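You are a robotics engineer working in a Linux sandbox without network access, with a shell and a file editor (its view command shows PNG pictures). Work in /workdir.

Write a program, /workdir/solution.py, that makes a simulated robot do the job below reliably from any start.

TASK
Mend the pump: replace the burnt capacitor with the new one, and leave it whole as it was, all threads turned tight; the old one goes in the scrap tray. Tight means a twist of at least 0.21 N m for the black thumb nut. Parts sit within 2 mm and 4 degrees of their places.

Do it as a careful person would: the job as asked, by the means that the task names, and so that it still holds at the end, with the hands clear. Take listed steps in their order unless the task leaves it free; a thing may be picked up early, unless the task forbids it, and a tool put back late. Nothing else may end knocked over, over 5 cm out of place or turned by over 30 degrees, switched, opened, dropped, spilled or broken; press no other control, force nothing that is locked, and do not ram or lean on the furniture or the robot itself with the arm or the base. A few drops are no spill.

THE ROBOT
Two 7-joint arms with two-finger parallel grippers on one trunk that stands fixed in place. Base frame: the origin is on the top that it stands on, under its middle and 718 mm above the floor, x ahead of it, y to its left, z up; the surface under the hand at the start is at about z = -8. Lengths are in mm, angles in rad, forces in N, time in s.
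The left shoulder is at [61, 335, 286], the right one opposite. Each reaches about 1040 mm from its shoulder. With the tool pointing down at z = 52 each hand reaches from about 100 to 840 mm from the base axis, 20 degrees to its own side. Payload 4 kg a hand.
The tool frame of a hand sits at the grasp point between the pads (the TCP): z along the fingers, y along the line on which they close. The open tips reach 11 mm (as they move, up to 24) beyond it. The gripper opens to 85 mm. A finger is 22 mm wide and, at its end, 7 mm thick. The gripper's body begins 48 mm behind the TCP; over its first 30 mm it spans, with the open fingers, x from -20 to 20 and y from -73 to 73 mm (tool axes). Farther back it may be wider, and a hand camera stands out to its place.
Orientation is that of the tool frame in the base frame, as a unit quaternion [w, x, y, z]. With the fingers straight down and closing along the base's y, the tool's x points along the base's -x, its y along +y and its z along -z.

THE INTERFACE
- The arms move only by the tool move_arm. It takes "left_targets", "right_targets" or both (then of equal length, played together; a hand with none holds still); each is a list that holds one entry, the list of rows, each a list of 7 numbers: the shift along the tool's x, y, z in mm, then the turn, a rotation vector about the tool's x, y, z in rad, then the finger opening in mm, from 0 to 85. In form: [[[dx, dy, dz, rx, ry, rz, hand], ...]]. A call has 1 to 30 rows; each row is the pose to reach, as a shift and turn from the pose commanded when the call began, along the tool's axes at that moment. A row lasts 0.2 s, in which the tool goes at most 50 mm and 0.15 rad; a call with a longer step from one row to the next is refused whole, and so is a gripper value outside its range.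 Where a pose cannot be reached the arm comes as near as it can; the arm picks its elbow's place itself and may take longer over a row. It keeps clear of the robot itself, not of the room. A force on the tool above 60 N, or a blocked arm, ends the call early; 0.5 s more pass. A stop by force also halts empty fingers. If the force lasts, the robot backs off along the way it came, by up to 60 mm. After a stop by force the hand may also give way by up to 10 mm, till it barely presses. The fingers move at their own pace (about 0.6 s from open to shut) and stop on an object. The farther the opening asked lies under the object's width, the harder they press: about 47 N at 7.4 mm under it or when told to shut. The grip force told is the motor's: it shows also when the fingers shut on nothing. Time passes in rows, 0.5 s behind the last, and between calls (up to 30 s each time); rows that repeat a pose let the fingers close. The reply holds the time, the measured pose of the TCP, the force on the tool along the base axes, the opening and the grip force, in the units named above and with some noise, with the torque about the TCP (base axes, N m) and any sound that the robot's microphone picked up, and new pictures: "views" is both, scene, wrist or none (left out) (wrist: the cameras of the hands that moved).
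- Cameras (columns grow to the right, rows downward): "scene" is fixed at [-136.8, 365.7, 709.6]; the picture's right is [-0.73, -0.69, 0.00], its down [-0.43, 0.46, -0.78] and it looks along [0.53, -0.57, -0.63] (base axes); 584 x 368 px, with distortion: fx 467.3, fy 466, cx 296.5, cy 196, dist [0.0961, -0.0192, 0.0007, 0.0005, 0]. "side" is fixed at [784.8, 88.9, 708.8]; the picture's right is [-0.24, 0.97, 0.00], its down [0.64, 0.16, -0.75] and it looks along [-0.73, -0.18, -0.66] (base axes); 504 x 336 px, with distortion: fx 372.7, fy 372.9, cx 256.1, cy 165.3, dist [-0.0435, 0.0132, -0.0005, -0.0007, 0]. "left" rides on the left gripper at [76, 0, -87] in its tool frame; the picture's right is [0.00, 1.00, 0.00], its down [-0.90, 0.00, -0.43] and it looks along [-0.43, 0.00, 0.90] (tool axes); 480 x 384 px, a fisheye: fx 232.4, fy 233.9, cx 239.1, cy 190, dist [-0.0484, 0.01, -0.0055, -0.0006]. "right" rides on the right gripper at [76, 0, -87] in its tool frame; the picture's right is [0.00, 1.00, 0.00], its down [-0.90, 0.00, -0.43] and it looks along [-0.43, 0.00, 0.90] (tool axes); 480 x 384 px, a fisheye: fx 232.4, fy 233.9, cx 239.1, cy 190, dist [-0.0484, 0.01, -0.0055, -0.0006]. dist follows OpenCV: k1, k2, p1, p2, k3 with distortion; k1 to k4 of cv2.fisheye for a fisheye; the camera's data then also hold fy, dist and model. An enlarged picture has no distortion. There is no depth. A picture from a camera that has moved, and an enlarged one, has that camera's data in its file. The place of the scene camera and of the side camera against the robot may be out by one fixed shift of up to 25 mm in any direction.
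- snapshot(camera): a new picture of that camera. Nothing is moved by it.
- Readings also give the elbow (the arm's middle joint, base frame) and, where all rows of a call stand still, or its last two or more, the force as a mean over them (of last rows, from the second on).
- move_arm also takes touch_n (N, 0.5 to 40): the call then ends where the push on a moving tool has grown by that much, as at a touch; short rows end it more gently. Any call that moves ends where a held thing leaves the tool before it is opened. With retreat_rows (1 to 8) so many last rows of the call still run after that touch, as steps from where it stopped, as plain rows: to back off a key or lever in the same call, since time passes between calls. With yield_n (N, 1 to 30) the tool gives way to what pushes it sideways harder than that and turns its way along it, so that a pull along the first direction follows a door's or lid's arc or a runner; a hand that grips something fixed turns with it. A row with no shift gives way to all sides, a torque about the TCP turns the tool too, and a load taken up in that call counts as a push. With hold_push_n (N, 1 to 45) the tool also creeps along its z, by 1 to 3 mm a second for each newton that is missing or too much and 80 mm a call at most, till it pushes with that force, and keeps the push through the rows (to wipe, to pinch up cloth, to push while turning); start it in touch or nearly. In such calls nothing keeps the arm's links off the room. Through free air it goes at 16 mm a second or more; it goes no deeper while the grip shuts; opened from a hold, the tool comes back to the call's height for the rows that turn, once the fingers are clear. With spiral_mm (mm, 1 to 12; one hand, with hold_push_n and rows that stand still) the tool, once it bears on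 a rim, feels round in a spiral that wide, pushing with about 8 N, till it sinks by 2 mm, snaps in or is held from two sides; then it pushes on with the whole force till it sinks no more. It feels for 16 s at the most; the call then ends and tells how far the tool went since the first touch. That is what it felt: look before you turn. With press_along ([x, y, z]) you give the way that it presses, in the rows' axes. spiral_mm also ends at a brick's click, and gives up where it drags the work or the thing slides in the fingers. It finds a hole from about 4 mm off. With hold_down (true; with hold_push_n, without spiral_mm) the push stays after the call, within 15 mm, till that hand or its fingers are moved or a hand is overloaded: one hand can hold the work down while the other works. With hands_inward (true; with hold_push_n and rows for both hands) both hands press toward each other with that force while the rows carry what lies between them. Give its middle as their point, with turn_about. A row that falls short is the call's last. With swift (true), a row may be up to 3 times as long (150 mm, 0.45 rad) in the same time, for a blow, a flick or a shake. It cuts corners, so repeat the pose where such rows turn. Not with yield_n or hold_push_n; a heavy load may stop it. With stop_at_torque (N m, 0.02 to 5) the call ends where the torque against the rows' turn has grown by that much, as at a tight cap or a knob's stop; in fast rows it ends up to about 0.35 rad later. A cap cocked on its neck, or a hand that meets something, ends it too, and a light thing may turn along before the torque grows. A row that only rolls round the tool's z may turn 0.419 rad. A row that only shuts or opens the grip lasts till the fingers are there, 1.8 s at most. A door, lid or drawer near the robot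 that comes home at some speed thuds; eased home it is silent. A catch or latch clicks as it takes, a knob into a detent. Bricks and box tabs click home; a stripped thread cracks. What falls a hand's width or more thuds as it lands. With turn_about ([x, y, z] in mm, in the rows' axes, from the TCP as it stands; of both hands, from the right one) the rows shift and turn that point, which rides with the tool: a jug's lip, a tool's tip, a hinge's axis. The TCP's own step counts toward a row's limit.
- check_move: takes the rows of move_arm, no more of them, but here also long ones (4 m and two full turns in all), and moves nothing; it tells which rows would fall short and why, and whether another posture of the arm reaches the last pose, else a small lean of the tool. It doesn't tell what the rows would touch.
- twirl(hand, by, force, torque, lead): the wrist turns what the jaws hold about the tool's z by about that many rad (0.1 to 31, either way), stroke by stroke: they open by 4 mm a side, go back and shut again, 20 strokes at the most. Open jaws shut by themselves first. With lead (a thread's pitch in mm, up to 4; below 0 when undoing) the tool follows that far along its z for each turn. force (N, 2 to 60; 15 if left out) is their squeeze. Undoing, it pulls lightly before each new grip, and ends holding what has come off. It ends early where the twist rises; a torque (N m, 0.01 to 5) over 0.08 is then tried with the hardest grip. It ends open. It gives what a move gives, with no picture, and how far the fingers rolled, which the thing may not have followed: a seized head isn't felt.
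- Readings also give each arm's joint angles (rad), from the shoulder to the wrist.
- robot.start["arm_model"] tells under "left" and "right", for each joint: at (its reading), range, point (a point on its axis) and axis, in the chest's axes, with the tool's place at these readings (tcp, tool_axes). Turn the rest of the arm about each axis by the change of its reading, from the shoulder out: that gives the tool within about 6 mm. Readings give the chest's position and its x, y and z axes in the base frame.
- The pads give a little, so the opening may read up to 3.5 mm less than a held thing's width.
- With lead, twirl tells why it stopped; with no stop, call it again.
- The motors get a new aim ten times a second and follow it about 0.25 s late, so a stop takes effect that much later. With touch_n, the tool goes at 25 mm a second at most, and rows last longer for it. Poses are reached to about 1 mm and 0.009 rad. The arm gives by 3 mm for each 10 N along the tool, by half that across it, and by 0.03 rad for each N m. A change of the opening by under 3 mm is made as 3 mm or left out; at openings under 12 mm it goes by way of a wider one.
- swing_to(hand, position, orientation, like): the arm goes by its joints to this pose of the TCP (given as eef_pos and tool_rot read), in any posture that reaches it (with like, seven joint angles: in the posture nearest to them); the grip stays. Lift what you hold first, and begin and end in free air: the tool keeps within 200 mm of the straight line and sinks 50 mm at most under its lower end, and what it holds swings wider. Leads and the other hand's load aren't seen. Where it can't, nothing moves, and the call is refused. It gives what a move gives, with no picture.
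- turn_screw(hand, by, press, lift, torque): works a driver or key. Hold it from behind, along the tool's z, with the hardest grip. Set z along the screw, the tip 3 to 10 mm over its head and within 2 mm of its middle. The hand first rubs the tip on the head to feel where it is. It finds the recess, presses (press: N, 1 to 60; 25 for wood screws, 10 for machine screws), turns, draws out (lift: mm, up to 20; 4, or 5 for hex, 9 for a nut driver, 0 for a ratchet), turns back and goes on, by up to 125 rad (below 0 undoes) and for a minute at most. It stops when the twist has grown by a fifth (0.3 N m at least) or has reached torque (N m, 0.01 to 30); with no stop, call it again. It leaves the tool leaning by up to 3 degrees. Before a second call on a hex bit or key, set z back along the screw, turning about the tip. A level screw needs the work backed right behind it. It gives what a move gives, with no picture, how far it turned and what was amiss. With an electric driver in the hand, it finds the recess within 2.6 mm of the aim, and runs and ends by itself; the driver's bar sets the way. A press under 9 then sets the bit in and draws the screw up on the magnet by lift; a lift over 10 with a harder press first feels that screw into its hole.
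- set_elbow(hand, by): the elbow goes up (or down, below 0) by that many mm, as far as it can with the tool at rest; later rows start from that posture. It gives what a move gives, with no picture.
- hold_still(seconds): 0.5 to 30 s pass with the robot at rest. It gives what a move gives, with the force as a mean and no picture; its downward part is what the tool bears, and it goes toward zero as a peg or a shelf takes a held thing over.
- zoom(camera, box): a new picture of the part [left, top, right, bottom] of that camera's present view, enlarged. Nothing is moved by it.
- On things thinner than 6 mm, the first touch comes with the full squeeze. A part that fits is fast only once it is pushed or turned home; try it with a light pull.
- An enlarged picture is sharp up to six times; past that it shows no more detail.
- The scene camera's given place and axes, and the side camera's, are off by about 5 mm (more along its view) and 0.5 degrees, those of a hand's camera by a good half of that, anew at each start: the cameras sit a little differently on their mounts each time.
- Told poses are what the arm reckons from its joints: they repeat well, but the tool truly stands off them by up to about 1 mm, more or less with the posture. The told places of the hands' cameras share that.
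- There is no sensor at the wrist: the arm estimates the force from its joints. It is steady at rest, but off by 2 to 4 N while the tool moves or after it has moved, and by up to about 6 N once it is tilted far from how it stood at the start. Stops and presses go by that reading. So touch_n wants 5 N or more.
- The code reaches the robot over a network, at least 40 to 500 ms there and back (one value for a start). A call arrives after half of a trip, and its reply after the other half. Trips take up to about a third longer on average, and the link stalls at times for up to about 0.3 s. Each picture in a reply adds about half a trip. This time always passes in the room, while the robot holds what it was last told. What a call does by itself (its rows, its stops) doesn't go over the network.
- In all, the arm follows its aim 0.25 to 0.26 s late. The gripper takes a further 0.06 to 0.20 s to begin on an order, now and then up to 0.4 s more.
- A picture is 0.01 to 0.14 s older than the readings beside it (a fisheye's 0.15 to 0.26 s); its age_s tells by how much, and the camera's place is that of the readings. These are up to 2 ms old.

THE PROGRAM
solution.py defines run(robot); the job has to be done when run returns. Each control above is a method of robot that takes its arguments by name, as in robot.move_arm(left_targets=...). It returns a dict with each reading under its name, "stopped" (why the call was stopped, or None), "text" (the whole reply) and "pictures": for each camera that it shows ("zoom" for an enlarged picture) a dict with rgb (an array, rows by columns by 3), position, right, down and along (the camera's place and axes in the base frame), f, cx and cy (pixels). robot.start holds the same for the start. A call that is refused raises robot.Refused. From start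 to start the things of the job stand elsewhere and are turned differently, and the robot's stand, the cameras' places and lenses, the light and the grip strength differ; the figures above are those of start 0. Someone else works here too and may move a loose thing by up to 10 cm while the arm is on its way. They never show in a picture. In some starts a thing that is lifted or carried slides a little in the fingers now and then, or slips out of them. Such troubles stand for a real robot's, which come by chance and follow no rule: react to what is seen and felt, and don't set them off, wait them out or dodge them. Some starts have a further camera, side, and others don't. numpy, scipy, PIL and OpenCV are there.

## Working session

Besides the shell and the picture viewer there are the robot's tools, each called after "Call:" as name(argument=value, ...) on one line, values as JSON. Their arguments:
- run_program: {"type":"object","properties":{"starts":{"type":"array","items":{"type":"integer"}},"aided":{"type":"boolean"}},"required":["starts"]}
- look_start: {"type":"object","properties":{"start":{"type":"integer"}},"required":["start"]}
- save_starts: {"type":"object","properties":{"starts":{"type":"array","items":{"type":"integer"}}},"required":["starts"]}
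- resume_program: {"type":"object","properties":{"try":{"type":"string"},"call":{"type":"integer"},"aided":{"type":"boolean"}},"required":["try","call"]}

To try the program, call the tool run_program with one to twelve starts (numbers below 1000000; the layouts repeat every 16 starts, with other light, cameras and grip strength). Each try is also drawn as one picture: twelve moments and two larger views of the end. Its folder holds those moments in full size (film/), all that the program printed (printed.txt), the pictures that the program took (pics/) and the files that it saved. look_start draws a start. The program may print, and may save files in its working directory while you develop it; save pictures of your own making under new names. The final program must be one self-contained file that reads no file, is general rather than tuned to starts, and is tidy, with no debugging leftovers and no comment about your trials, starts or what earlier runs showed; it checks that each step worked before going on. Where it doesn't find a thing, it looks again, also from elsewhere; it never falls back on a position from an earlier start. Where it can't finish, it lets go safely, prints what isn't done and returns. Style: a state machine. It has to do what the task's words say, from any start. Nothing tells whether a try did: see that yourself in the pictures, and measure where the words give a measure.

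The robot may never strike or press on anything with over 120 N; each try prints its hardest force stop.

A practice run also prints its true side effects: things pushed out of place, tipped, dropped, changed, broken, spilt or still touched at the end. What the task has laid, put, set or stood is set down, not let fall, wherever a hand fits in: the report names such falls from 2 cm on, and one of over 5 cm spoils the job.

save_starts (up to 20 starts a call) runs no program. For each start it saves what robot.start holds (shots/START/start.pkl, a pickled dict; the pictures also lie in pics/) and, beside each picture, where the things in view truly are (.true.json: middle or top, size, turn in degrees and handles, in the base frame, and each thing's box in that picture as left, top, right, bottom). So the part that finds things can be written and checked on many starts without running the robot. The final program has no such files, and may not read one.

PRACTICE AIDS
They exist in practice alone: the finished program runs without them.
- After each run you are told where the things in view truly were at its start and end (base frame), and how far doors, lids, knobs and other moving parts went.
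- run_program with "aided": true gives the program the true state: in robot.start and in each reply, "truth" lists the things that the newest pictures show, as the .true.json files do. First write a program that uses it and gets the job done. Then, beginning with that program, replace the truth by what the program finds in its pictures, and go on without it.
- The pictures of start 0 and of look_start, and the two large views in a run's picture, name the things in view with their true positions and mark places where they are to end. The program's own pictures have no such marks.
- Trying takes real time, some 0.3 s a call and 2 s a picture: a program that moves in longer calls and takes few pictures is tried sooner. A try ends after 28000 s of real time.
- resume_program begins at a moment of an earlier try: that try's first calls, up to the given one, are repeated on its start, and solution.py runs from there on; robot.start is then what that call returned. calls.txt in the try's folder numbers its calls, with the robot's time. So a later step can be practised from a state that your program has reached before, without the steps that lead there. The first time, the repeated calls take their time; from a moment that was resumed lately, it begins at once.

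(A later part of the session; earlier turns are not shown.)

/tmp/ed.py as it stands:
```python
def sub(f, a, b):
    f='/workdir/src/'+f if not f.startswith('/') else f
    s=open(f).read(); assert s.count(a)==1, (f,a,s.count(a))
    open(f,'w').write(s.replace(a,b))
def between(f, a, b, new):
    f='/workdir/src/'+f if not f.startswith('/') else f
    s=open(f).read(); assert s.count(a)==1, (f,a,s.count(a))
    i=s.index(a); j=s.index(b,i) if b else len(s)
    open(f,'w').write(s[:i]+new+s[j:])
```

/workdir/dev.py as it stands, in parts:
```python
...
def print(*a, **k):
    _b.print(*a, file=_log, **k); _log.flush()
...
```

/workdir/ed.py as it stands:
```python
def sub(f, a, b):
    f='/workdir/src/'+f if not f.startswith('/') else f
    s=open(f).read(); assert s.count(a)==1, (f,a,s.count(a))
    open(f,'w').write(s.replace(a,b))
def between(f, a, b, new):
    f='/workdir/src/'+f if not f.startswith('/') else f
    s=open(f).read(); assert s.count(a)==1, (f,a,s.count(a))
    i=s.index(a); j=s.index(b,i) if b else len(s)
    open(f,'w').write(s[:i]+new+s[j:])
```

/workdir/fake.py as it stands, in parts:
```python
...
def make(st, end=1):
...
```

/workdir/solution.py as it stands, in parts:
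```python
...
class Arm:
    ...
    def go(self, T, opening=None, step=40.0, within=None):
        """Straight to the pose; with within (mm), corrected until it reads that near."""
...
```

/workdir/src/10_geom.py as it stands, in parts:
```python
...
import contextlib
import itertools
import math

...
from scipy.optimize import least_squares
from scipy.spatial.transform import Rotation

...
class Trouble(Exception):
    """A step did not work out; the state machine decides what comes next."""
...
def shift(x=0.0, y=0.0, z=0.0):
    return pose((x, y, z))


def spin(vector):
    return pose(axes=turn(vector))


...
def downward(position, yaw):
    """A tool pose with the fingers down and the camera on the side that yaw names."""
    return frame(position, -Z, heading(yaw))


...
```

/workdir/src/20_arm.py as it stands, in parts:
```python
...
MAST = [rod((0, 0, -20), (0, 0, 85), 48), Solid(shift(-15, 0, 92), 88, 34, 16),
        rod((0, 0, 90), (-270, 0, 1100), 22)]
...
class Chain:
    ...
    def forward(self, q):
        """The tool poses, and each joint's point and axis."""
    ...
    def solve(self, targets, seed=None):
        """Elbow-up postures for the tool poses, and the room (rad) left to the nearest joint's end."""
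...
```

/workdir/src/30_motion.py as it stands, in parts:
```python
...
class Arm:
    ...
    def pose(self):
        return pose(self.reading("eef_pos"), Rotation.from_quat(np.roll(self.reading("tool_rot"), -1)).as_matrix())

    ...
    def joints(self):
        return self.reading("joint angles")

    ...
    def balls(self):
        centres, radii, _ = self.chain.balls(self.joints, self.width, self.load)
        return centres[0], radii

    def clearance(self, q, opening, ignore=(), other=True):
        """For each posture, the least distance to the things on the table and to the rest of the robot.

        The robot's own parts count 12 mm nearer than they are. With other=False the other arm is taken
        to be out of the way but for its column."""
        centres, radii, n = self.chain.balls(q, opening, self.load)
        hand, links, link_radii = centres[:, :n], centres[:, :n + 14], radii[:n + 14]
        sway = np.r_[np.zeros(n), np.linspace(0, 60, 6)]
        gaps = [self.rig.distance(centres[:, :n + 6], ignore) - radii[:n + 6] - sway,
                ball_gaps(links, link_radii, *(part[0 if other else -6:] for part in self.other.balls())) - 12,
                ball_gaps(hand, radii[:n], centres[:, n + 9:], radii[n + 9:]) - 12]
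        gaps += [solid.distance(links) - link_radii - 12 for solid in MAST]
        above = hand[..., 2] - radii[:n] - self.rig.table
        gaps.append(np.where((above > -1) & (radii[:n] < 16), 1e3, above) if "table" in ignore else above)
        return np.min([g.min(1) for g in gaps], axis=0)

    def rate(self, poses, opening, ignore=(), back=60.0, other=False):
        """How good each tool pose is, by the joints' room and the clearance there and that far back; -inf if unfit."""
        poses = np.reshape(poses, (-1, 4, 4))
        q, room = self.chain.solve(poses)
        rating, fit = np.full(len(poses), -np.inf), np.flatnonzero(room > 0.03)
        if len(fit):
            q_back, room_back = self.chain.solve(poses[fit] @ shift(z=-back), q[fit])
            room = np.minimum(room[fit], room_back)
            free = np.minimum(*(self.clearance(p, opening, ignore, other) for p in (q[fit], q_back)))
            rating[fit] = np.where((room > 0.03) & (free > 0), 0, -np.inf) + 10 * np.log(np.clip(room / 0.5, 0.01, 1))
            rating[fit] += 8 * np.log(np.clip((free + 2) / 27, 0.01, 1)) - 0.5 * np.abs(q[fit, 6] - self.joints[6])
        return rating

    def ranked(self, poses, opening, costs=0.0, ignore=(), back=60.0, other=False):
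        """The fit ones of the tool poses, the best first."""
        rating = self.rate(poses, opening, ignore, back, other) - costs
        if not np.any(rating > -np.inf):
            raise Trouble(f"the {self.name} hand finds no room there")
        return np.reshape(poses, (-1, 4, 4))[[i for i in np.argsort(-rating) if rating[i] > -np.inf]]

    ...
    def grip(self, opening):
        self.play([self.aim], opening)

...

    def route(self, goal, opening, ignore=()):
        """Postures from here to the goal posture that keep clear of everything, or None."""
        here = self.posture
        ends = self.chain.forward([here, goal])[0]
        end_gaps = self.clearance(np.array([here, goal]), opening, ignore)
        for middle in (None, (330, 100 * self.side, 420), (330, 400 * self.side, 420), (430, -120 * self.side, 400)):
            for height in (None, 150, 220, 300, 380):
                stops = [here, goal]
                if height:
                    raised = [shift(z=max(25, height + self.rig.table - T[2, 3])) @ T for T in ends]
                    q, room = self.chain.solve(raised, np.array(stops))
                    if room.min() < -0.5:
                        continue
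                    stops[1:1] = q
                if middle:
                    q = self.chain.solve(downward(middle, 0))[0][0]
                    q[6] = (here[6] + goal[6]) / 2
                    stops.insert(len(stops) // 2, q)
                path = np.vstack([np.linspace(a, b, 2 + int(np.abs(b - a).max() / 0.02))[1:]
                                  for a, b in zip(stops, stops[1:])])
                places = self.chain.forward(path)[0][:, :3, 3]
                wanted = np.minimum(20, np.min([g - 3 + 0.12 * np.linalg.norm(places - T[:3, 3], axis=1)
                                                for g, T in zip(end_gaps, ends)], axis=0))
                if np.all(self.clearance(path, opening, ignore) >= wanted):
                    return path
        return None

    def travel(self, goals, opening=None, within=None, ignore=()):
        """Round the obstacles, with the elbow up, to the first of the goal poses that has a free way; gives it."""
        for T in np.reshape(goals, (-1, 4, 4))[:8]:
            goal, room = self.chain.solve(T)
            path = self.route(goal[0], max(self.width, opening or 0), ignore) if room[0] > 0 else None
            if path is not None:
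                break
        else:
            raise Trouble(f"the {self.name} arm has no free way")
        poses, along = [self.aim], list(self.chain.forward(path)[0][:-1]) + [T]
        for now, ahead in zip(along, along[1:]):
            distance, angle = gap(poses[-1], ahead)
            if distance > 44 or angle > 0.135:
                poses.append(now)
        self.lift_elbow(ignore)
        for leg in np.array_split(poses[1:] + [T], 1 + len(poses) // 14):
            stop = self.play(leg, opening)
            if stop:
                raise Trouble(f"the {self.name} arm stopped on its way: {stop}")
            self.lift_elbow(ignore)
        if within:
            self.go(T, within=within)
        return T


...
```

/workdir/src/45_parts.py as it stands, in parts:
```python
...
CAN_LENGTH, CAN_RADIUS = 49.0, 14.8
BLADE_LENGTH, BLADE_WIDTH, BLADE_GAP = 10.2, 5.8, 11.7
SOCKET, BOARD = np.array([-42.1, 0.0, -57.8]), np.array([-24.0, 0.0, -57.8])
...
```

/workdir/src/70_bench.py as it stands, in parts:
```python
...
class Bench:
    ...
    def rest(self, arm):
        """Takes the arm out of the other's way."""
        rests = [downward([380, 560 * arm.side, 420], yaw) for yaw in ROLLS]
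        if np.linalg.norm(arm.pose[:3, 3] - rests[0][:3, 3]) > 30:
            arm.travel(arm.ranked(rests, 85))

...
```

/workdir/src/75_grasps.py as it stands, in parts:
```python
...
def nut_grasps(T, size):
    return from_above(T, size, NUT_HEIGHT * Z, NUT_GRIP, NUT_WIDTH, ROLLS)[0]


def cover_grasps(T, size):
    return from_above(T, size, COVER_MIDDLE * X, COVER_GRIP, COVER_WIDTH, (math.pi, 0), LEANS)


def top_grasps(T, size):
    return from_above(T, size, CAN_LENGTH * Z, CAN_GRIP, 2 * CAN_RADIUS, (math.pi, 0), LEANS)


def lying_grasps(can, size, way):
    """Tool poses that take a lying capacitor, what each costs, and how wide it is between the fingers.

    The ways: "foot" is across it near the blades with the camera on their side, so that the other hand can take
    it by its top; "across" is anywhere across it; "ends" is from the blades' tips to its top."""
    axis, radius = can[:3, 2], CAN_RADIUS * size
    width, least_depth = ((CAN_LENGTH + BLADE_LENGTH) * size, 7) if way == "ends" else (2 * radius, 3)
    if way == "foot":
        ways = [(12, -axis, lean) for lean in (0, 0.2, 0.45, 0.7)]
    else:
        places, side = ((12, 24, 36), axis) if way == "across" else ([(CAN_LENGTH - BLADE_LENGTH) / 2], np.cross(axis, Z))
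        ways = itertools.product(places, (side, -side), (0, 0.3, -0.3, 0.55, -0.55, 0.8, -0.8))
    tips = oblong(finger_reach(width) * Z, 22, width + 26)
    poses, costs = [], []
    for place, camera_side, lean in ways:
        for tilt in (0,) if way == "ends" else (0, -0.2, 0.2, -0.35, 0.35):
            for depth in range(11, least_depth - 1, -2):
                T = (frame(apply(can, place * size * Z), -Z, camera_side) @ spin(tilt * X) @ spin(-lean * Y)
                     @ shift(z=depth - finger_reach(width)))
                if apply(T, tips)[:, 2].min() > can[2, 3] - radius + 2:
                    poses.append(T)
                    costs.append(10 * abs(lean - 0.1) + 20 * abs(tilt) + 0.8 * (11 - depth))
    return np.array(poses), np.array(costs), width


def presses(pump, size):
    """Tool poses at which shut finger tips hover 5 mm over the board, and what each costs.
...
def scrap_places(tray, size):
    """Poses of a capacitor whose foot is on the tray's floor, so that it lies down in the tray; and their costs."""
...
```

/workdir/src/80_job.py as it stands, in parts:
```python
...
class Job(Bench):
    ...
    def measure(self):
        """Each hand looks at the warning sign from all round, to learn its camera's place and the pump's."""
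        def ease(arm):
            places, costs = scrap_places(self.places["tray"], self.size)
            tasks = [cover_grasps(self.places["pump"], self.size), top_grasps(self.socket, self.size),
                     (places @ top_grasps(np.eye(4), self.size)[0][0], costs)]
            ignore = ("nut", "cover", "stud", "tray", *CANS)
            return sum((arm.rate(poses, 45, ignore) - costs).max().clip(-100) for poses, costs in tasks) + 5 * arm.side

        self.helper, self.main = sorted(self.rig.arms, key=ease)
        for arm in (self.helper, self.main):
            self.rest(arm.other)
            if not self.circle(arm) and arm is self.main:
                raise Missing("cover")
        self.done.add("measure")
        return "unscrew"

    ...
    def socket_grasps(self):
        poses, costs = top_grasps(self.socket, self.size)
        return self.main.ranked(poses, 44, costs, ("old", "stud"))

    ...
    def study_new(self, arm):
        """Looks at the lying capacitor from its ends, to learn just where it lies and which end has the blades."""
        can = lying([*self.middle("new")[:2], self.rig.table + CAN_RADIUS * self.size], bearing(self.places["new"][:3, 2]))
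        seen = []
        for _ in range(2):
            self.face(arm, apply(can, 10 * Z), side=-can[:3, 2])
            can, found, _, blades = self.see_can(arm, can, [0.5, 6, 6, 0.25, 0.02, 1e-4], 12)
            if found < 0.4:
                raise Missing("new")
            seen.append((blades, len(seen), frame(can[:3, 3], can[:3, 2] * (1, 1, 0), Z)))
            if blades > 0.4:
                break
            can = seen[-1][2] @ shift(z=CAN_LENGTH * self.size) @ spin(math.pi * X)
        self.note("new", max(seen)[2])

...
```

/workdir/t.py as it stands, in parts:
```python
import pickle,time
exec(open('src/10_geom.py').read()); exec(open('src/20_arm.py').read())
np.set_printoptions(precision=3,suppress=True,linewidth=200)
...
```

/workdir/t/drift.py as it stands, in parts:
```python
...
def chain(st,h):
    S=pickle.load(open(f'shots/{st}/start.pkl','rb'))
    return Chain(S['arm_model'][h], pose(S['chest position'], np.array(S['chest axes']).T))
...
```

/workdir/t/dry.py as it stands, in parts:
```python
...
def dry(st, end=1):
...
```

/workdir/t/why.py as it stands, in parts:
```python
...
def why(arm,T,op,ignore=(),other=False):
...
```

```bash
cd /workdir && python3 - <<'EOF'
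from ed import *
sub('30_motion.py','''        The robot's own parts count 12 mm nearer than they are. With other=False the other arm is taken
        to be out of the way but for its column."""''','''        The robot's own parts count a little nearer than they are. With other=False the other arm is taken
        to be out of the way but for its column."""''')
sub('30_motion.py','''        sway = np.r_[np.zeros(n), np.linspace(0, 60, 6)]
''','''        sway, margins = np.r_[np.zeros(n), np.linspace(0, 60, 6)], np.r_[np.full(n, 5), np.full(14, 12)]
''')
sub('30_motion.py','''for part in self.other.balls())) - 12,''','''for part in self.other.balls())) - 10,''')
sub('30_motion.py','''link_radii - 12 for solid in MAST]''','''link_radii - margins for solid in MAST]''')
sub('75_grasps.py','''(0, 0.3, -0.3, 0.55, -0.55, 0.8, -0.8))''','''(0, 0.25, -0.25, 0.45, -0.45, 0.65, -0.65, 0.85, -0.85))''')
between('80_job.py','        def ease(arm):','        self.helper, self.main = sorted','''        def ease(arm):
            """How well the arm can do the work at the pump and the tray, and the other arm fetch the new capacitor."""
            places, costs = scrap_places(self.places["tray"], self.size)
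            tasks = [(arm, *cover_grasps(self.places["pump"], self.size)), (arm, *top_grasps(self.socket, self.size)),
                     (arm, places @ top_grasps(np.eye(4), self.size)[0][0], costs),
                     (arm.other, *lying_grasps(self.places["new"], self.size, "across")[:2])]
            ignore = ("nut", "cover", "stud", "tray", "table", *CANS)
            return sum((hand.rate(poses, 45, ignore) - costs).max().clip(-60) for hand, poses, costs in tasks)

''')
EOF
(OMP_NUM_THREADS=1 python3 t/dry.py 4 8 6 9 11 14 0 1 3 10 > /tmp/d1.txt 2>&1 &) ; OMP_NUM_THREADS=1 python3 t/dry.py -4 -8 -6 -9 -1 -2 -5 -7 12 13 15 > /tmp/d2.txt 2>&1; sleep 10; cat /tmp/d1.txt /tmp/d2.txt
```

```text
4 1 left {'r': 8, 'l': 8} 340 6s nut [177.  -6.] cover [169. 101.] press [ -6. -16.] z[ 0.4  0.9 -0.4] RELAY right 65 to [217. 181.   2.] meet [222. 137. 206.]
8 1 right {'l': 8, 'r': 8} 275 5s nut [162. 208.] cover [ 33. 130.] press [ -8. -14.] z[-0.3  0.8 -0.5] meet [340. 154. 200.]
6 1 right {'l': 8, 'r': 8} 290 7s nut [ 26. 140.] cover [275.  38.] press [-6. 14.] z[-0.  -0.8 -0.5] RELAY right 30 to [262. -68.   4.] meet [340. -35. 212.]
9 1 left {'r': 8, 'l': 8} 280 4s nut [  41. -144.] cover [ 322. -164.] press [-7. 14.] z[-0.4 -0.9 -0.4] meet [340. 134. 210.]
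11 1 left {'r': 8, 'l': 8} 294 5s nut [294. -36.] cover [194.   6.] press [-10. -15.] z[-0.9  0.4 -0.4] meet [ 340. -155.  199.]
14 1 right {'l': 8, 'r': 8} 288 5s nut [168. 146.] cover [ 69. 134.] press [-6. 13.] z[-0.  -0.8 -0.5] meet [ 340. -235.  211.]
0 1 right {'l': 8, 'r': 8} 273 8s nut [108. 129.] cover [ 29. 110.] NOHOLD the left arm has no free way RELAY right 56 to [333. 107.   2.] meet [ 410. -244.  198.]
1 1 right {'l': 8, 'r': 8} 268 9s nut [ 74. 151.] cover [85. 80.] NOHOLD the left arm has no free way RELAY right 56 to [332. -92.   5.] meet [ 341. -133.  210.]
3 1 right {'l': 8, 'r': 8} 264 5s nut [ 33. 167.] cover [291.  -3.] press [ 7. 14.] z[ 0.4 -0.9 -0.4] meet [ 340. -245.  199.]
10 1 left {'r': 8, 'l': 8} 265 5s nut [ 106. -146.] cover [  -4. -157.] press [-9. 14.] z[-0.7 -0.7 -0.4] meet [340. 134. 210.]
4 -1 left {'r': 8, 'l': 8} 345 6s nut [177.  -6.] cover [169. 101.] press [ -6. -16.] z[ 0.4  0.9 -0.4] RELAY right 65 to [221. 179.   2.] meet [222. 137. 206.]
8 -1 right {'l': 8, 'r': 8} 261 5s nut [162. 208.] cover [ 33. 130.] press [ -8. -14.] z[-0.3  0.8 -0.5] meet [431. 159. 200.]
6 -1 right {'l': 8, 'r': 8} 274 5s nut [ 26. 140.] cover [275.  38.] press [-6. 14.] z[-0.  -0.8 -0.5] meet [340. -35. 212.]
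9 -1 left {'r': 8, 'l': 8} 292 5s nut [  41. -144.] cover [ 322. -164.] press [-7. 14.] z[-0.4 -0.9 -0.4] meet [340. 134. 210.]
1 -1 right {'l': 8, 'r': 8} 300 10s nut [ 74. 151.] cover [85. 80.] NOHOLD the left arm has no free way RELAY right 56 to [332. -34.   5.] meet [ 341. -133.  210.]
2 -1 left {'r': 8, 'l': 8} 288 5s nut [ 142. -114.] cover [  32. -185.] press [-11.  14.] z[-0.8 -0.3 -0.5] meet [410. 134. 210.]
5 -1 right {'l': 8, 'r': 8} 275 5s nut [127. 121.] cover [277. -52.] press [ 6. 12.] z[-0.  -0.8 -0.5] meet [ 340. -235.  211.]
7 -1 left {'r': 8, 'l': 8} 272 5s nut [ 116. -132.] cover [ 152. -192.] press [-7. 14.] z[-0.3 -0.8 -0.5] meet [ 410. -165.  211.]
12 1 right {'l': 8, 'r': 8} 258 8s nut [ 25. 154.] cover [ 302. -146.] NOHOLD the left arm has no free way meet [ 341. -135.  211.]
13 1 left {'r': 8, 'l': 8} 272 5s nut [ 111. -130.] cover [301. -88.] press [-7. 14.] z[-0.3 -0.8 -0.5] meet [340. 135. 211.]
15 1 right {'l': 8, 'r': 8} 278 8s nut [ 56. 134.] cover [168.  74.] NOHOLD the left arm has no free way meet [ 339. -134.  211.]
```

```bash
cd /workdir && cat > t/route.py <<'EOF'
import sys; sys.path.insert(0,'/workdir'); sys.path.insert(0,'/workdir/t')
from why import *
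st=int(sys.argv[1]); r,job=make(st); job.helper,job.main=job.rig.arms
job.rig.solids.pop('nut'); job.rig.solids.pop('cover')
job.rest(job.helper); job.main.travel(job.socket_grasps()@shift(z=-50),44); job.main.go(job.socket_grasps()[0])
arm=job.helper; poses,costs=presses(job.places['pump'],job.size); poses=arm.ranked(poses,0,costs,back=45,other=True)
arm.grip(0); print(arm.posture, job.main.joints)
for T in poses[:12]:
    T=shift(z=6)@T@shift(z=-45); q=arm.chain.solve(T)[0][0]
    print(T[:3,3].round(),T[:3,2].round(2),T[:3,0].round(2),q.round(2),why(arm,T,0,(),True), arm.route(q,0) is not None)
EOF
OMP_NUM_THREADS=1 python3 t/route.py 0
```

```text
[-0.63  0.2   0.    1.27  0.    1.67  2.72] [ 0.9   0.37 -0.08  1.93  0.04  0.85  0.81]
[222. -73. 165.] [ 0.82  0.2  -0.54] [-0.24  0.97 -0.  ] [1.76 0.77 0.   1.75 0.9  1.33 2.14] room 0.71 things 44@23 other 30@24 self 210@33 mast0 123@16 mast1 87@14 mast2 30@44 False
[222. -73. 165.] [ 0.82  0.2  -0.54] [ 0.24 -0.97  0.  ] [ 1.76  0.77  0.    1.75  0.9   1.33 -1.  ] room 0.71 things 44@0 other 30@1 self 234@37 mast0 125@31 mast1 87@31 mast2 31@44 False
[228. -81. 165.] [ 0.82  0.2  -0.54] [-0.24  0.97 -0.  ] [1.75 0.78 0.   1.73 0.91 1.34 2.16] room 0.71 things 41@23 other 33@29 self 214@33 mast0 125@16 mast1 94@14 mast2 37@45 False
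[233. -78. 157.] [ 0.9   0.23 -0.36] [-0.35 -0.09 -0.93] [1.79 0.92 0.   1.7  1.   1.46 0.46] room 0.58 things 32@23 other 31@28 self 236@37 mast0 72@33 mast1 53@33 mast2 19@45 False
[228. -81. 165.] [ 0.82  0.2  -0.54] [ 0.24 -0.97  0.  ] [ 1.75  0.78  0.    1.73  0.91  1.34 -0.98] room 0.71 things 41@0 other 33@11 self 238@37 mast0 132@31 mast1 94@31 mast2 37@45 False
[230. -80. 168.] [ 0.82  0.2  -0.54] [-0.52 -0.13 -0.84] [1.74 0.77 0.   1.73 0.91 1.34 0.6 ] room 0.70 things 37@17 other 29@28 self 237@37 mast0 99@39 mast1 69@39 mast2 39@45 False
[237. -78. 175.] [ 0.7   0.17 -0.7 ] [-0.24  0.97 -0.  ] [1.65 0.64 0.   1.76 0.82 1.2  2.32] room 0.73 things 33@23 other 24@29 self 223@33 mast0 155@14 mast1 117@14 mast2 71@44 False
[224. -73. 168.] [ 0.82  0.2  -0.54] [-0.52 -0.13 -0.84] [1.76 0.76 0.   1.76 0.91 1.34 0.58] room 0.71 things 40@17 other 27@28 self 233@37 mast0 91@39 mast1 62@39 mast2 32@44 False
[230. -80. 168.] [ 0.82  0.2  -0.54] [0.52 0.13 0.84] [ 1.74  0.77  0.    1.73  0.91  1.34 -2.55] room 0.51 things 37@6 other 29@12 self 227@16 mast0 120@41 mast1 86@41 mast2 39@45 False
[244. -77. 157.] [ 0.9   0.23 -0.36] [-0.35 -0.09 -0.93] [1.77 0.91 0.   1.72 1.01 1.45 0.46] room 0.59 things 23@17 other 23@28 self 235@37 mast0 76@33 mast1 52@33 mast2 25@45 False
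[222. -82. 157.] [ 0.9   0.23 -0.36] [-0.35 -0.09 -0.93] [1.81 0.92 0.   1.68 0.98 1.48 0.47] room 0.56 things 39@23 other 39@17 self 239@37 mast0 71@33 mast1 56@33 mast2 14@45 False
[220. -82. 153.] [ 0.9   0.23 -0.36] [-0.24  0.97 -0.  ] [1.81 0.93 0.   1.68 0.98 1.48 2.04] room 0.56 things 39@6 other 40@23 self 208@33 mast0 82@16 mast1 58@16 mast2 13@45 False
```

```bash
cd /workdir && python3 - <<'EOF'
from ed import *
between('30_motion.py','        for T in np.reshape(goals, (-1, 4, 4))[:8]:','        poses, along =','''        goals, barred = np.reshape(goals, (-1, 4, 4)), []
        for T, goal, room in zip(goals, *self.chain.solve(goals)):
            if room > 0 and len(barred) < 12 and all(np.abs(goal - q)[:6].max() > 0.05 * len(barred) for q in barred):
                path = self.route(goal, max(self.width, opening or 0), ignore)
                if path is not None:
                    break
                barred.append(goal)
        else:
            raise Trouble(f"the {self.name} arm has no free way")
''')
sub('30_motion.py','''            rating[fit] += 8 * np.log(np.clip((free + 2) / 27, 0.01, 1)) - 0.5 * np.abs(q[fit, 6] - self.joints[6])
''','''            rating[fit] += 8 * np.log(np.clip((free + 2) / 27, 0.01, 1)) - 0.5 * np.abs(q[fit, 6] - self.joints[6])
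            rating[fit] -= 6 * np.clip(np.abs(q[fit, 0]) - 1.2, 0, None)
''')
EOF
(OMP_NUM_THREADS=1 python3 t/dry.py 4 8 6 9 11 14 0 1 3 10 > /tmp/d1.txt 2>&1 &) ; OMP_NUM_THREADS=1 python3 t/dry.py -4 -8 -6 -9 -1 -2 -5 -7 12 13 15 > /tmp/d2.txt 2>&1; sleep 10; cat /tmp/d1.txt /tmp/d2.txt
```

```text
4 1 left {'r': 8, 'l': 8} 343 6s nut [177.  -6.] cover [169. 101.] press [ -6. -16.] z[ 0.4  0.9 -0.4] RELAY right 65 to [217. 181.   2.] meet [222. 137. 206.]
8 1 right {'l': 8, 'r': 8} 270 5s nut [162. 208.] cover [ 33. 130.] press [ -8. -14.] z[-0.3  0.8 -0.5] meet [410. -35. 212.]
6 1 right {'l': 8, 'r': 8} 293 7s nut [296.  50.] cover [ 26. 116.] press [-6. 14.] z[-0.  -0.8 -0.5] RELAY right 30 to [262. -68.   4.] meet [340. -35. 212.]
9 1 left {'r': 8, 'l': 8} 292 5s nut [ 311. -144.] cover [  30. -164.] press [-7. 14.] z[-0.4 -0.9 -0.4] meet [340. 134. 210.]
11 1 left {'r': 8, 'l': 8} 283 5s nut [294. -36.] cover [194.   6.] press [-10. -15.] z[-0.9  0.4 -0.4] meet [ 340. -155.  199.]
14 1 right {'l': 8, 'r': 8} 288 5s nut [168. 146.] cover [ 69. 134.] press [-6. 13.] z[-0.  -0.8 -0.5] meet [ 340. -235.  211.]
0 1 right {'l': 8, 'r': 8} 297 7s nut [108. 129.] cover [157.  28.] press [14.  6.] z[-0.  -0.7 -0.7] RELAY right 56 to [333. 107.   2.] meet [ 410. -244.  198.]
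1 1 right {'l': 8, 'r': 8} 268 7s nut [ 74. 151.] cover [85. 80.] NOHOLD the left arm has no free way RELAY right 56 to [332. -92.   5.] meet [ 341. -133.  210.]
3 1 right {'l': 8, 'r': 8} 262 5s nut [303.  47.] cover [ 13. 155.] press [ 7. 14.] z[ 0.4 -0.9 -0.4] meet [ 340. -245.  199.]
10 1 left {'r': 8, 'l': 8} 266 5s nut [ 136. -146.] cover [  26. -187.] press [-9. 14.] z[-0.7 -0.7 -0.4] meet [340. 134. 210.]
4 -1 left {'r': 8, 'l': 8} 345 6s nut [177.  -6.] cover [169. 101.] press [ -6. -16.] z[ 0.4  0.9 -0.4] RELAY right 65 to [221. 179.   2.] meet [222. 137. 206.]
8 -1 right {'l': 8, 'r': 8} 261 5s nut [162. 208.] cover [ 33. 130.] press [ -8. -14.] z[-0.3  0.8 -0.5] meet [431. 159. 200.]
6 -1 right {'l': 8, 'r': 8} 272 6s nut [296.  50.] cover [ 26. 116.] press [-6. 14.] z[-0.  -0.8 -0.5] meet [340. -35. 212.]
9 -1 left {'r': 8, 'l': 8} 304 5s nut [ 311. -144.] cover [  30. -164.] press [-7. 14.] z[-0.4 -0.9 -0.4] meet [340. 134. 210.]
1 -1 right {'l': 8, 'r': 8} 300 8s nut [ 74. 151.] cover [85. 80.] NOHOLD the left arm has no free way RELAY right 56 to [332. -34.   5.] meet [ 341. -133.  210.]
2 -1 left {'r': 8, 'l': 8} 287 5s nut [ 142. -114.] cover [  32. -185.] press [-11.  14.] z[-0.8 -0.3 -0.5] meet [410. 134. 210.]
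5 -1 right {'l': 8, 'r': 8} 275 5s nut [127. 121.] cover [277. -52.] press [ 6. 12.] z[-0.  -0.8 -0.5] meet [ 340. -235.  211.]
7 -1 left {'r': 8, 'l': 8} 276 5s nut [ 176. -192.] cover [  66. -144.] press [-7. 14.] z[-0.3 -0.8 -0.5] meet [ 410. -165.  211.]
12 1 right {'l': 8, 'r': 8} 278 5s nut [ 25. 154.] cover [ 302. -146.] press [15.  7.] z[-0.  -0.7 -0.7] meet [ 340. -134.  211.]
13 1 left {'r': 8, 'l': 8} 267 5s nut [ 141. -160.] cover [301. -88.] press [-7. 14.] z[-0.3 -0.8 -0.5] meet [340. 135. 211.]
15 1 right {'l': 8, 'r': 8} 298 6s nut [ 56. 134.] cover [168.  74.] press [14.  7.] z[-0.  -0.7 -0.7] meet [ 340. -134.  210.]
```

```bash
cd /workdir && python3 - <<'EOF'
from ed import *
sub('30_motion.py','0.05 * len(barred)','0.1 * len(barred)')
between('80_job.py','            tasks = [(arm, *cover_grasps','        self.helper, self.main = sorted','''            tasks = [(arm, *cover_grasps(self.places["pump"], self.size)), (arm, *top_grasps(self.socket, self.size)),
                     (arm, places @ top_grasps(np.eye(4), self.size)[0][0], costs / 3)]
            tasks += [(arm.other, *lying_grasps(self.places["new"] @ end, self.size, "foot")[:2]) for end in (np.eye(4), OTHER_END)]
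            ignore = ("nut", "cover", "stud", "tray", "table", *CANS)
            return sum((hand.rate(poses, 45, ignore) - costs).max().clip(-60) for hand, poses, costs in tasks)

''')
sub('80_job.py','''seen[-1][2] @ shift(z=CAN_LENGTH * self.size) @ spin(math.pi * X)''','''seen[-1][2] @ shift(z=CAN_LENGTH * (self.size - 1)) @ OTHER_END''')
sub('45_parts.py','''BLADE_LENGTH, BLADE_WIDTH''','''OTHER_END = shift(z=CAN_LENGTH) @ spin(math.pi * X)
BLADE_LENGTH, BLADE_WIDTH''')
EOF
(OMP_NUM_THREADS=1 python3 t/dry.py 4 8 6 9 11 14 0 1 3 10 > /tmp/d1.txt 2>&1 &) ; OMP_NUM_THREADS=1 python3 t/dry.py -4 -8 -6 -9 -1 -2 -5 -7 12 13 15 > /tmp/d2.txt 2>&1; sleep 10; cat /tmp/d1.txt /tmp/d2.txt
```

```text
4 1 left {'r': 8, 'l': 8} 343 6s nut [177.  -6.] cover [169. 101.] press [ -6. -16.] z[ 0.4  0.9 -0.4] RELAY right 65 to [217. 181.   2.] meet [222. 137. 206.]
8 1 right {'l': 8, 'r': 8} 270 5s nut [162. 208.] cover [ 33. 130.] press [ -8. -14.] z[-0.3  0.8 -0.5] meet [410. -35. 212.]
6 1 left {'r': 8, 'l': 8} 267 5s nut [266. -70.] cover [  65. -172.] press [-8. 14.] z[-0.3 -0.8 -0.5] meet [340. 135. 212.]
9 1 left {'r': 8, 'l': 8} 292 5s nut [ 311. -144.] cover [  30. -164.] press [-7. 14.] z[-0.4 -0.9 -0.4] meet [340. 134. 210.]
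11 1 left {'r': 8, 'l': 8} 283 5s nut [294. -36.] cover [194.   6.] press [-10. -15.] z[-0.9  0.4 -0.4] meet [ 340. -155.  199.]
14 1 left {'r': 8, 'l': 8} 278 5s nut [  48. -154.] cover [306. -85.] press [-10.  16.] z[-0.8 -0.3 -0.5] meet [340. 135. 211.]
0 1 right {'l': 8, 'r': 8} 297 6s nut [108. 129.] cover [157.  28.] press [14.  6.] z[-0.  -0.7 -0.7] RELAY right 56 to [333. 107.   2.] meet [ 410. -244.  198.]
1 1 right {'l': 8, 'r': 8} 268 7s nut [ 74. 151.] cover [85. 80.] NOHOLD the left arm has no free way RELAY right 56 to [332. -92.   5.] meet [ 341. -133.  210.]
3 1 left {'r': 8, 'l': 8} 279 4s nut [ 273. -103.] cover [303.  -6.] press [-7. 13.] z[-0.3 -0.8 -0.5] meet [410. 135. 211.]
10 1 left {'r': 8, 'l': 8} 266 5s nut [ 136. -146.] cover [  26. -187.] press [-9. 14.] z[-0.7 -0.7 -0.4] meet [340. 134. 210.]
4 -1 left {'r': 8, 'l': 8} 345 6s nut [177.  -6.] cover [169. 101.] press [ -6. -16.] z[ 0.4  0.9 -0.4] RELAY right 65 to [221. 179.   2.] meet [222. 137. 206.]
8 -1 right {'l': 8, 'r': 8} 261 5s nut [162. 208.] cover [ 33. 130.] press [ -8. -14.] z[-0.3  0.8 -0.5] meet [431. 159. 200.]
6 -1 right {'l': 8, 'r': 8} 272 6s nut [296.  50.] cover [ 26. 116.] press [-6. 14.] z[-0.  -0.8 -0.5] meet [340. -35. 212.]
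9 -1 left {'r': 8, 'l': 8} 304 5s nut [ 311. -144.] cover [  30. -164.] press [-7. 14.] z[-0.4 -0.9 -0.4] meet [340. 134. 210.]
1 -1 right {'l': 8, 'r': 8} 300 8s nut [ 74. 151.] cover [85. 80.] NOHOLD the left arm has no free way RELAY right 56 to [332. -34.   5.] meet [ 341. -133.  210.]
2 -1 left {'r': 8, 'l': 8} 287 5s nut [ 142. -114.] cover [  32. -185.] press [-11.  14.] z[-0.8 -0.3 -0.5] meet [410. 134. 210.]
5 -1 right {'l': 8, 'r': 8} 275 5s nut [127. 121.] cover [277. -52.] press [ 6. 12.] z[-0.  -0.8 -0.5] meet [ 340. -235.  211.]
7 -1 left {'r': 8, 'l': 8} 276 5s nut [ 176. -192.] cover [  66. -144.] press [-7. 14.] z[-0.3 -0.8 -0.5] meet [ 410. -165.  211.]
12 1 left {'r': 8, 'l': 8} 284 5s nut [  55. -146.] cover [ 348. -146.] press [-8. 15.] z[-0.7 -0.7 -0.4] meet [ 340. -155.  199.]
13 1 left {'r': 8, 'l': 8} 267 4s nut [ 141. -160.] cover [301. -88.] press [-7. 14.] z[-0.3 -0.8 -0.5] meet [340. 135. 211.]
15 1 left {'r': 8, 'l': 8} 275 5s nut [ 116. -136.] cover [  15. -155.] press [-9. 15.] z[-0.9 -0.4 -0.4] meet [ 340. -156.  198.]
```

```bash
cd /workdir && cat > t/ease.py <<'EOF'
import sys; sys.path.insert(0,'/workdir')
from fake2 import *
for st in range(16):
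    r,self=make(st); out=[]
    for arm in self.rig.arms:
            places, costs = scrap_places(self.places["tray"], self.size)
            tasks = [(arm, *cover_grasps(self.places["pump"], self.size)), (arm, *top_grasps(self.socket, self.size)),
                     (arm, places @ top_grasps(np.eye(4), self.size)[0][0], costs / 3)]
            tasks += [(arm.other, *lying_grasps(self.places["new"] @ end, self.size, "foot")[:2]) for end in (np.eye(4), OTHER_END)]
            tasks += [(arm.other,*presses(self.places['pump'],self.size))]
            ignore = ("nut", "cover", "stud", "tray", "table", *CANS)
            out.append(np.round([(hand.rate(poses, 45, ignore) - costs).max().clip(-60) for hand, poses, costs in tasks]))
    print(st,*out)
EOF
OMP_NUM_THREADS=1 python3 t/ease.py
```

```text
0 [ -4.  -4.   0. -60. -60. -10.] [ -1.  -1.   4. -60. -60. -10.]
1 [ -4.  -4.   1. -60. -60. -10.] [ -1.  -1.   4. -60. -60. -10.]
2 [ -4.  -3.   4. -15. -13. -10.] [ -1.  -1.   1. -17. -27. -10.]
3 [ -5.  -5.   2. -17. -18. -10.] [ -2.  -2.   3. -18. -35. -10.]
4 [-22. -25.   3. -60. -60. -10.] [-17. -23. -60. -60. -60. -11.]
5 [ -5.  -5.   4. -16.  -3. -11.] [ -3.  -2.   4. -21.  -5. -10.]
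6 [ -3.  -3.   2. -34. -23. -10.] [ -2.  -2.   3. -60. -22. -10.]
7 [ -3.  -3.   2.  -4. -20. -10.] [ -1.  -1.   4. -17. -20. -10.]
8 [ -2.  -2. -10. -60. -60. -10.] [ -5.  -5.  -4. -32. -33. -10.]
9 [ -4.  -4.   4. -18. -18. -10.] [ -1.  -1.   4. -20. -38. -10.]
10 [ -2.  -2.   4. -40. -19. -10.] [ -1.  -1.   3. -45. -21. -11.]
11 [ -1.  -1.   2. -18. -18. -11.] [ -7.  -7.   4. -18. -26. -10.]
12 [ -4.  -4.   2. -15. -20. -10.] [ -1.  -1.   4. -31. -38. -10.]
13 [ -2.  -2.   4. -12. -60. -10.] [ -1.  -1.   3. -18. -60. -11.]
14 [ -4.  -4.   2.  -1.  -3. -11.] [ -4.  -2.   4.  -4. -15. -10.]
15 [ -4.  -4.   1. -10.  -3. -10.] [ -1.  -1.   4. -20. -15. -10.]
```

```bash
cd /workdir && python3 - <<'EOF'
from ed import *
between('30_motion.py','    def route(self','    def travel','''    def waypoints(self, here, goal):
        """The two postures, those above and behind them, and some high over the middle of the table."""
        ends = self.chain.forward([here, goal])[0]
        near = [shift(z=max(25, height + self.rig.table - T[2, 3])) @ T for height in (150, 220, 300, 380) for T in ends]
        q, room = self.chain.solve([*near, *ends @ shift(z=-90)], np.tile([here, goal], (5, 1)))
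        hubs = self.chain.solve([downward((x, y * self.side, 420), 0) for x in (190, 330, 450) for y in (-150, 100, 400)])[0]
        hubs[:, 6] = (here[6] + goal[6]) / 2
        return np.vstack([here, goal, q[room > -0.5], hubs])

    def route(self, goal, opening, ignore=()):
        """Postures from here to the goal posture that keep clear of everything, or None."""
        stops = self.waypoints(self.posture, goal)
        ends, end_gaps = self.chain.forward(stops[:2])[0], self.clearance(stops[:2], opening, ignore)

        @functools.cache
        def leg(a, b):
            path = np.linspace(stops[a], stops[b], 2 + int(np.abs(stops[b] - stops[a]).max() / 0.02))[1:]
            places = self.chain.forward(path)[0][:, :3, 3]
            wanted = np.minimum(20, np.min([g - 3 + 0.12 * np.linalg.norm(places - T[:3, 3], axis=1)
                                            for g, T in zip(end_gaps, ends)], axis=0))
            return path if np.all(self.clearance(path, opening, ignore) >= wanted) else None

        lengths = np.linalg.norm(stops[:, None] - stops, axis=-1) + 0.05
        while True:
            following, order = dijkstra(lengths, indices=1, return_predecessors=True)[1], [0]
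            if following[0] < 0:
                return None
            while order[-1] != 1:
                order.append(following[order[-1]])
            blocked = next((pair for pair in zip(order, order[1:]) if leg(*pair) is None), None)
            if blocked is None:
                return np.vstack([leg(*pair) for pair in zip(order, order[1:])])
            lengths[blocked] = lengths[blocked[::-1]] = np.inf

''')
sub('10_geom.py','import itertools\n','import functools\nimport itertools\n')
sub('10_geom.py','from scipy.spatial','from scipy.sparse.csgraph import dijkstra\nfrom scipy.spatial')
sub('80_job.py','''                     (arm, places @ top_grasps(np.eye(4), self.size)[0][0], costs / 3)]
''','''                     (arm, nut_grasps(self.places["pump"], self.size), 0),
                     (arm, places @ top_grasps(np.eye(4), self.size)[0][0], costs / 3)]
''')
EOF
python3 --version; (OMP_NUM_THREADS=1 python3 t/dry.py 4 8 6 9 11 14 0 1 3 10 > /tmp/d1.txt 2>&1 &) ; OMP_NUM_THREADS=1 python3 t/dry.py -4 -8 -6 -9 -1 -2 -5 -7 12 13 15 > /tmp/d2.txt 2>&1; sleep 10; cat /tmp/d1.txt /tmp/d2.txt
```

```text
Python 3.13.15
4 1 left {'r': 8, 'l': 8} 66 2s TROUBLE park_nut: the left arm stopped on its way: out of reach @['park_nut', 'park', 'lower', 'travel']
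8 1 right {'l': 8, 'r': 8} 265 6s nut [162. 208.] cover [ 33. 130.] press [ -8. -14.] z[-0.3  0.8 -0.5] meet [410. -35. 212.]
6 1 left {'r': 8, 'l': 8} 268 5s nut [266. -70.] cover [  65. -172.] press [-8. 14.] z[-0.3 -0.8 -0.5] meet [340. 135. 212.]
9 1 left {'r': 8, 'l': 8} 290 5s nut [ 311. -144.] cover [  30. -164.] press [-7. 14.] z[-0.4 -0.9 -0.4] meet [340. 134. 210.]
11 1 left {'r': 8, 'l': 8} 279 6s nut [294. -36.] cover [194.   6.] press [-10. -15.] z[-0.9  0.4 -0.4] meet [ 340. -155.  199.]
14 1 left {'r': 8, 'l': 8} 271 6s nut [  48. -154.] cover [306. -85.] press [-10.  16.] z[-0.8 -0.3 -0.5] meet [340. 135. 211.]
0 1 right {'l': 8, 'r': 8} 294 7s nut [108. 129.] cover [157.  28.] press [14.  6.] z[-0.  -0.7 -0.7] RELAY right 56 to [333. 107.   2.] meet [ 410. -244.  198.]
1 1 right {'l': 8, 'r': 8} 271 8s nut [ 74. 151.] cover [85. 80.] press [14.  6.] z[-0.  -0.7 -0.7] RELAY right 56 to [332. -92.   5.] meet [ 340. -134.  210.]
3 1 left {'r': 8, 'l': 8} 269 5s nut [ 273. -103.] cover [303.  -6.] press [-7. 13.] z[-0.3 -0.8 -0.5] meet [410. 135. 211.]
10 1 left {'r': 8, 'l': 8} 259 5s nut [ 136. -146.] cover [  26. -187.] press [-9. 14.] z[-0.7 -0.7 -0.4] meet [340. 134. 210.]
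4 -1 left {'r': 8, 'l': 8} 66 2s TROUBLE park_nut: the left arm stopped on its way: out of reach @['park_nut', 'park', 'lower', 'travel']
8 -1 right {'l': 8, 'r': 8} 259 6s nut [162. 208.] cover [ 33. 130.] press [ -8. -14.] z[-0.3  0.8 -0.5] meet [431. 159. 200.]
6 -1 right {'l': 8, 'r': 8} 276 6s nut [296.  50.] cover [ 26. 116.] press [15.  7.] z[-0.  -0.7 -0.7] meet [340. -35. 212.]
9 -1 left {'r': 8, 'l': 8} 300 5s nut [ 311. -144.] cover [  30. -164.] press [-7. 14.] z[-0.4 -0.9 -0.4] meet [340. 134. 210.]
1 -1 right {'l': 8, 'r': 8} 292 8s nut [ 74. 151.] cover [85. 80.] press [14.  6.] z[-0.  -0.7 -0.7] RELAY right 56 to [332. -92.   5.] meet [340. 156. 198.]
2 -1 left {'r': 8, 'l': 8} 283 5s nut [ 142. -114.] cover [  32. -185.] press [-11.  14.] z[-0.8 -0.3 -0.5] meet [410. 134. 210.]
5 -1 right {'l': 8, 'r': 8} 271 5s nut [127. 121.] cover [277. -52.] press [ 6. 12.] z[-0.  -0.8 -0.5] meet [ 340. -235.  211.]
7 -1 left {'r': 8, 'l': 8} 279 5s nut [ 176. -192.] cover [  66. -144.] press [-7. 14.] z[-0.3 -0.8 -0.5] meet [ 410. -165.  211.]
12 1 left {'r': 8, 'l': 8} 283 6s nut [  55. -146.] cover [ 348. -146.] press [-8. 15.] z[-0.7 -0.7 -0.4] meet [ 340. -155.  199.]
13 1 left {'r': 8, 'l': 8} 269 5s nut [ 141. -160.] cover [301. -88.] press [-7. 14.] z[-0.3 -0.8 -0.5] meet [340. 135. 211.]
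15 1 left {'r': 8, 'l': 8} 276 5s nut [ 116. -136.] cover [  15. -155.] press [-9. 15.] z[-0.9 -0.4 -0.4] meet [ 340. -156.  198.]
```

```bash
cd /workdir && python3 - <<'EOF'
from ed import *
sub('30_motion.py','''        hubs = self.chain.solve([downward((x, y * self.side, 420), 0) for x in (190, 330, 450) for y in (-150, 100, 400)])[0]
        hubs[:, 6] = (here[6] + goal[6]) / 2
        return np.vstack([here, goal, q[room > -0.5], hubs])
''','''        hubs = self.chain.solve([downward((x, y * self.side, 420), 0) for x in (190, 330, 450) for y in (-150, 100, 400)])[0]
        hubs[:, 6] = (here[6] + goal[6]) / 2
        stops = np.vstack([q[room > -0.5], hubs])
        return np.vstack([here, goal, stops[np.all((stops > self.chain.range[:, 0]) & (stops < self.chain.range[:, 1]), 1)]])
''')
EOF
cat > t/dbg4.py <<'EOF'
import sys; sys.path.insert(0,'/workdir')
from fake2 import *
_p=Arm.play
def play(s,poses,*a,**k):
    r=_p(s,poses,*a,**k); print(s.name,len(poses),s.pose[:3,3].round(),s.joints.round(2),r); return r
Arm.play=play
exec(open('t/dry.py').read())
EOF
OMP_NUM_THREADS=1 python3 t/dbg4.py 4 | tail -60 | head -60
```

```text
left 7 [380. 560. 420.] [-1.13  0.26 -0.7   1.26  0.17  1.68 -2.68] None
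right 9 [185. 281. 349.] [ 1.27  0.52 -0.17  1.1   0.11  1.19  2.34] None
right 9 [228. 300. 276.] [ 0.99  0.72 -0.2   1.06 -0.36  1.18  2.01] None
right 8 [192. 318. 245.] [ 1.48  0.65  0.21  1.2  -0.17  0.96  0.91] None
right 13 [121. 266. 329.] [ 2.    0.44  0.43  1.45  0.39  0.9  -0.02] None
right 8 [174. 168. 405.] [ 1.7   0.45  0.48  1.02 -0.06  1.63  0.  ] None
right 7 [222. 323. 258.] [ 1.24  0.94  0.33  0.62 -0.67  1.61  0.  ] None
right 5 [192. 318. 245.] [ 1.68  0.69  0.61  1.22 -0.49  1.02 -0.49] None
right 8 [213. 309. 256.] [ 1.15  0.67 -0.02  1.16 -0.41  1.06 -1.19] None
right 7 [192. 318. 245.] [ 1.55  0.66  0.36  1.21 -0.29  0.97 -2.21] None
right 10 [483.  81. 301.] [ 1.06  0.54  0.51  1.24 -0.31  1.2  -2.06] None
right 10 [ 561. -263.  358.] [ 0.26  0.37  0.19  1.25 -0.08  1.4  -2.09] None
right 10 [ 381. -560.  420.] [-0.26  0.2   0.48  1.29 -0.09  1.67 -1.89] None
left 8 [196. 338. 359.] [-0.4  -0.44 -0.16  2.   -0.07  1.58 -2.21] None
left 8 [200. 299. 282.] [-0.16 -0.22 -0.74  2.16  0.17  1.4  -2.26] None
left 10 [196. 338. 249.] [ 0.89 -0.5   0.51  2.35  0.25  1.25 -1.38] None
left 5 [170. 379. 305.] [ 0.87 -1.04  0.55  2.23  0.28  1.51 -1.02] None
left 10 [189. 310. 258.] [ 1.35 -0.28  0.31  2.33  0.35  1.4  -0.95] None
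left 6 [196. 338. 249.] [ 1.42 -0.71  0.64  2.35  0.41  1.41 -0.24] None
left 8 [197. 316. 261.] [ 1.89 -0.49  0.77  2.3   0.42  1.53  0.22] None
left 7 [196. 338. 249.] [ 2.03 -1.02  0.56  2.35  0.47  1.72  0.69] None
left 9 [207. 384. 266.] [ 1.59 -0.94  0.65  2.27  0.51  1.68  0.25] None
left 1 [207. 384. 266.] [ 1.59 -0.94  0.65  2.27  0.51  1.68  0.25] None
left 1 [207. 384. 266.] [ 1.59 -0.94  0.65  2.27  0.51  1.68  0.25] None
left 11 [207. 384. 216.] [ 1.63 -0.97  0.74  2.41  0.59  1.56  0.2 ] None
left 1 [207. 384. 241.] [ 1.61 -0.96  0.69  2.34  0.55  1.62  0.23] None
left 13 [297.  58. 144.] [ 3.02 -0.78  1.64  2.2   1.07  1.05 -0.47] out of reach
4 1 left {'r': 8, 'l': 8} 66 2s TROUBLE park_nut: the left arm stopped on its way: out of reach @['park_nut', 'park', 'lower', 'travel']
```

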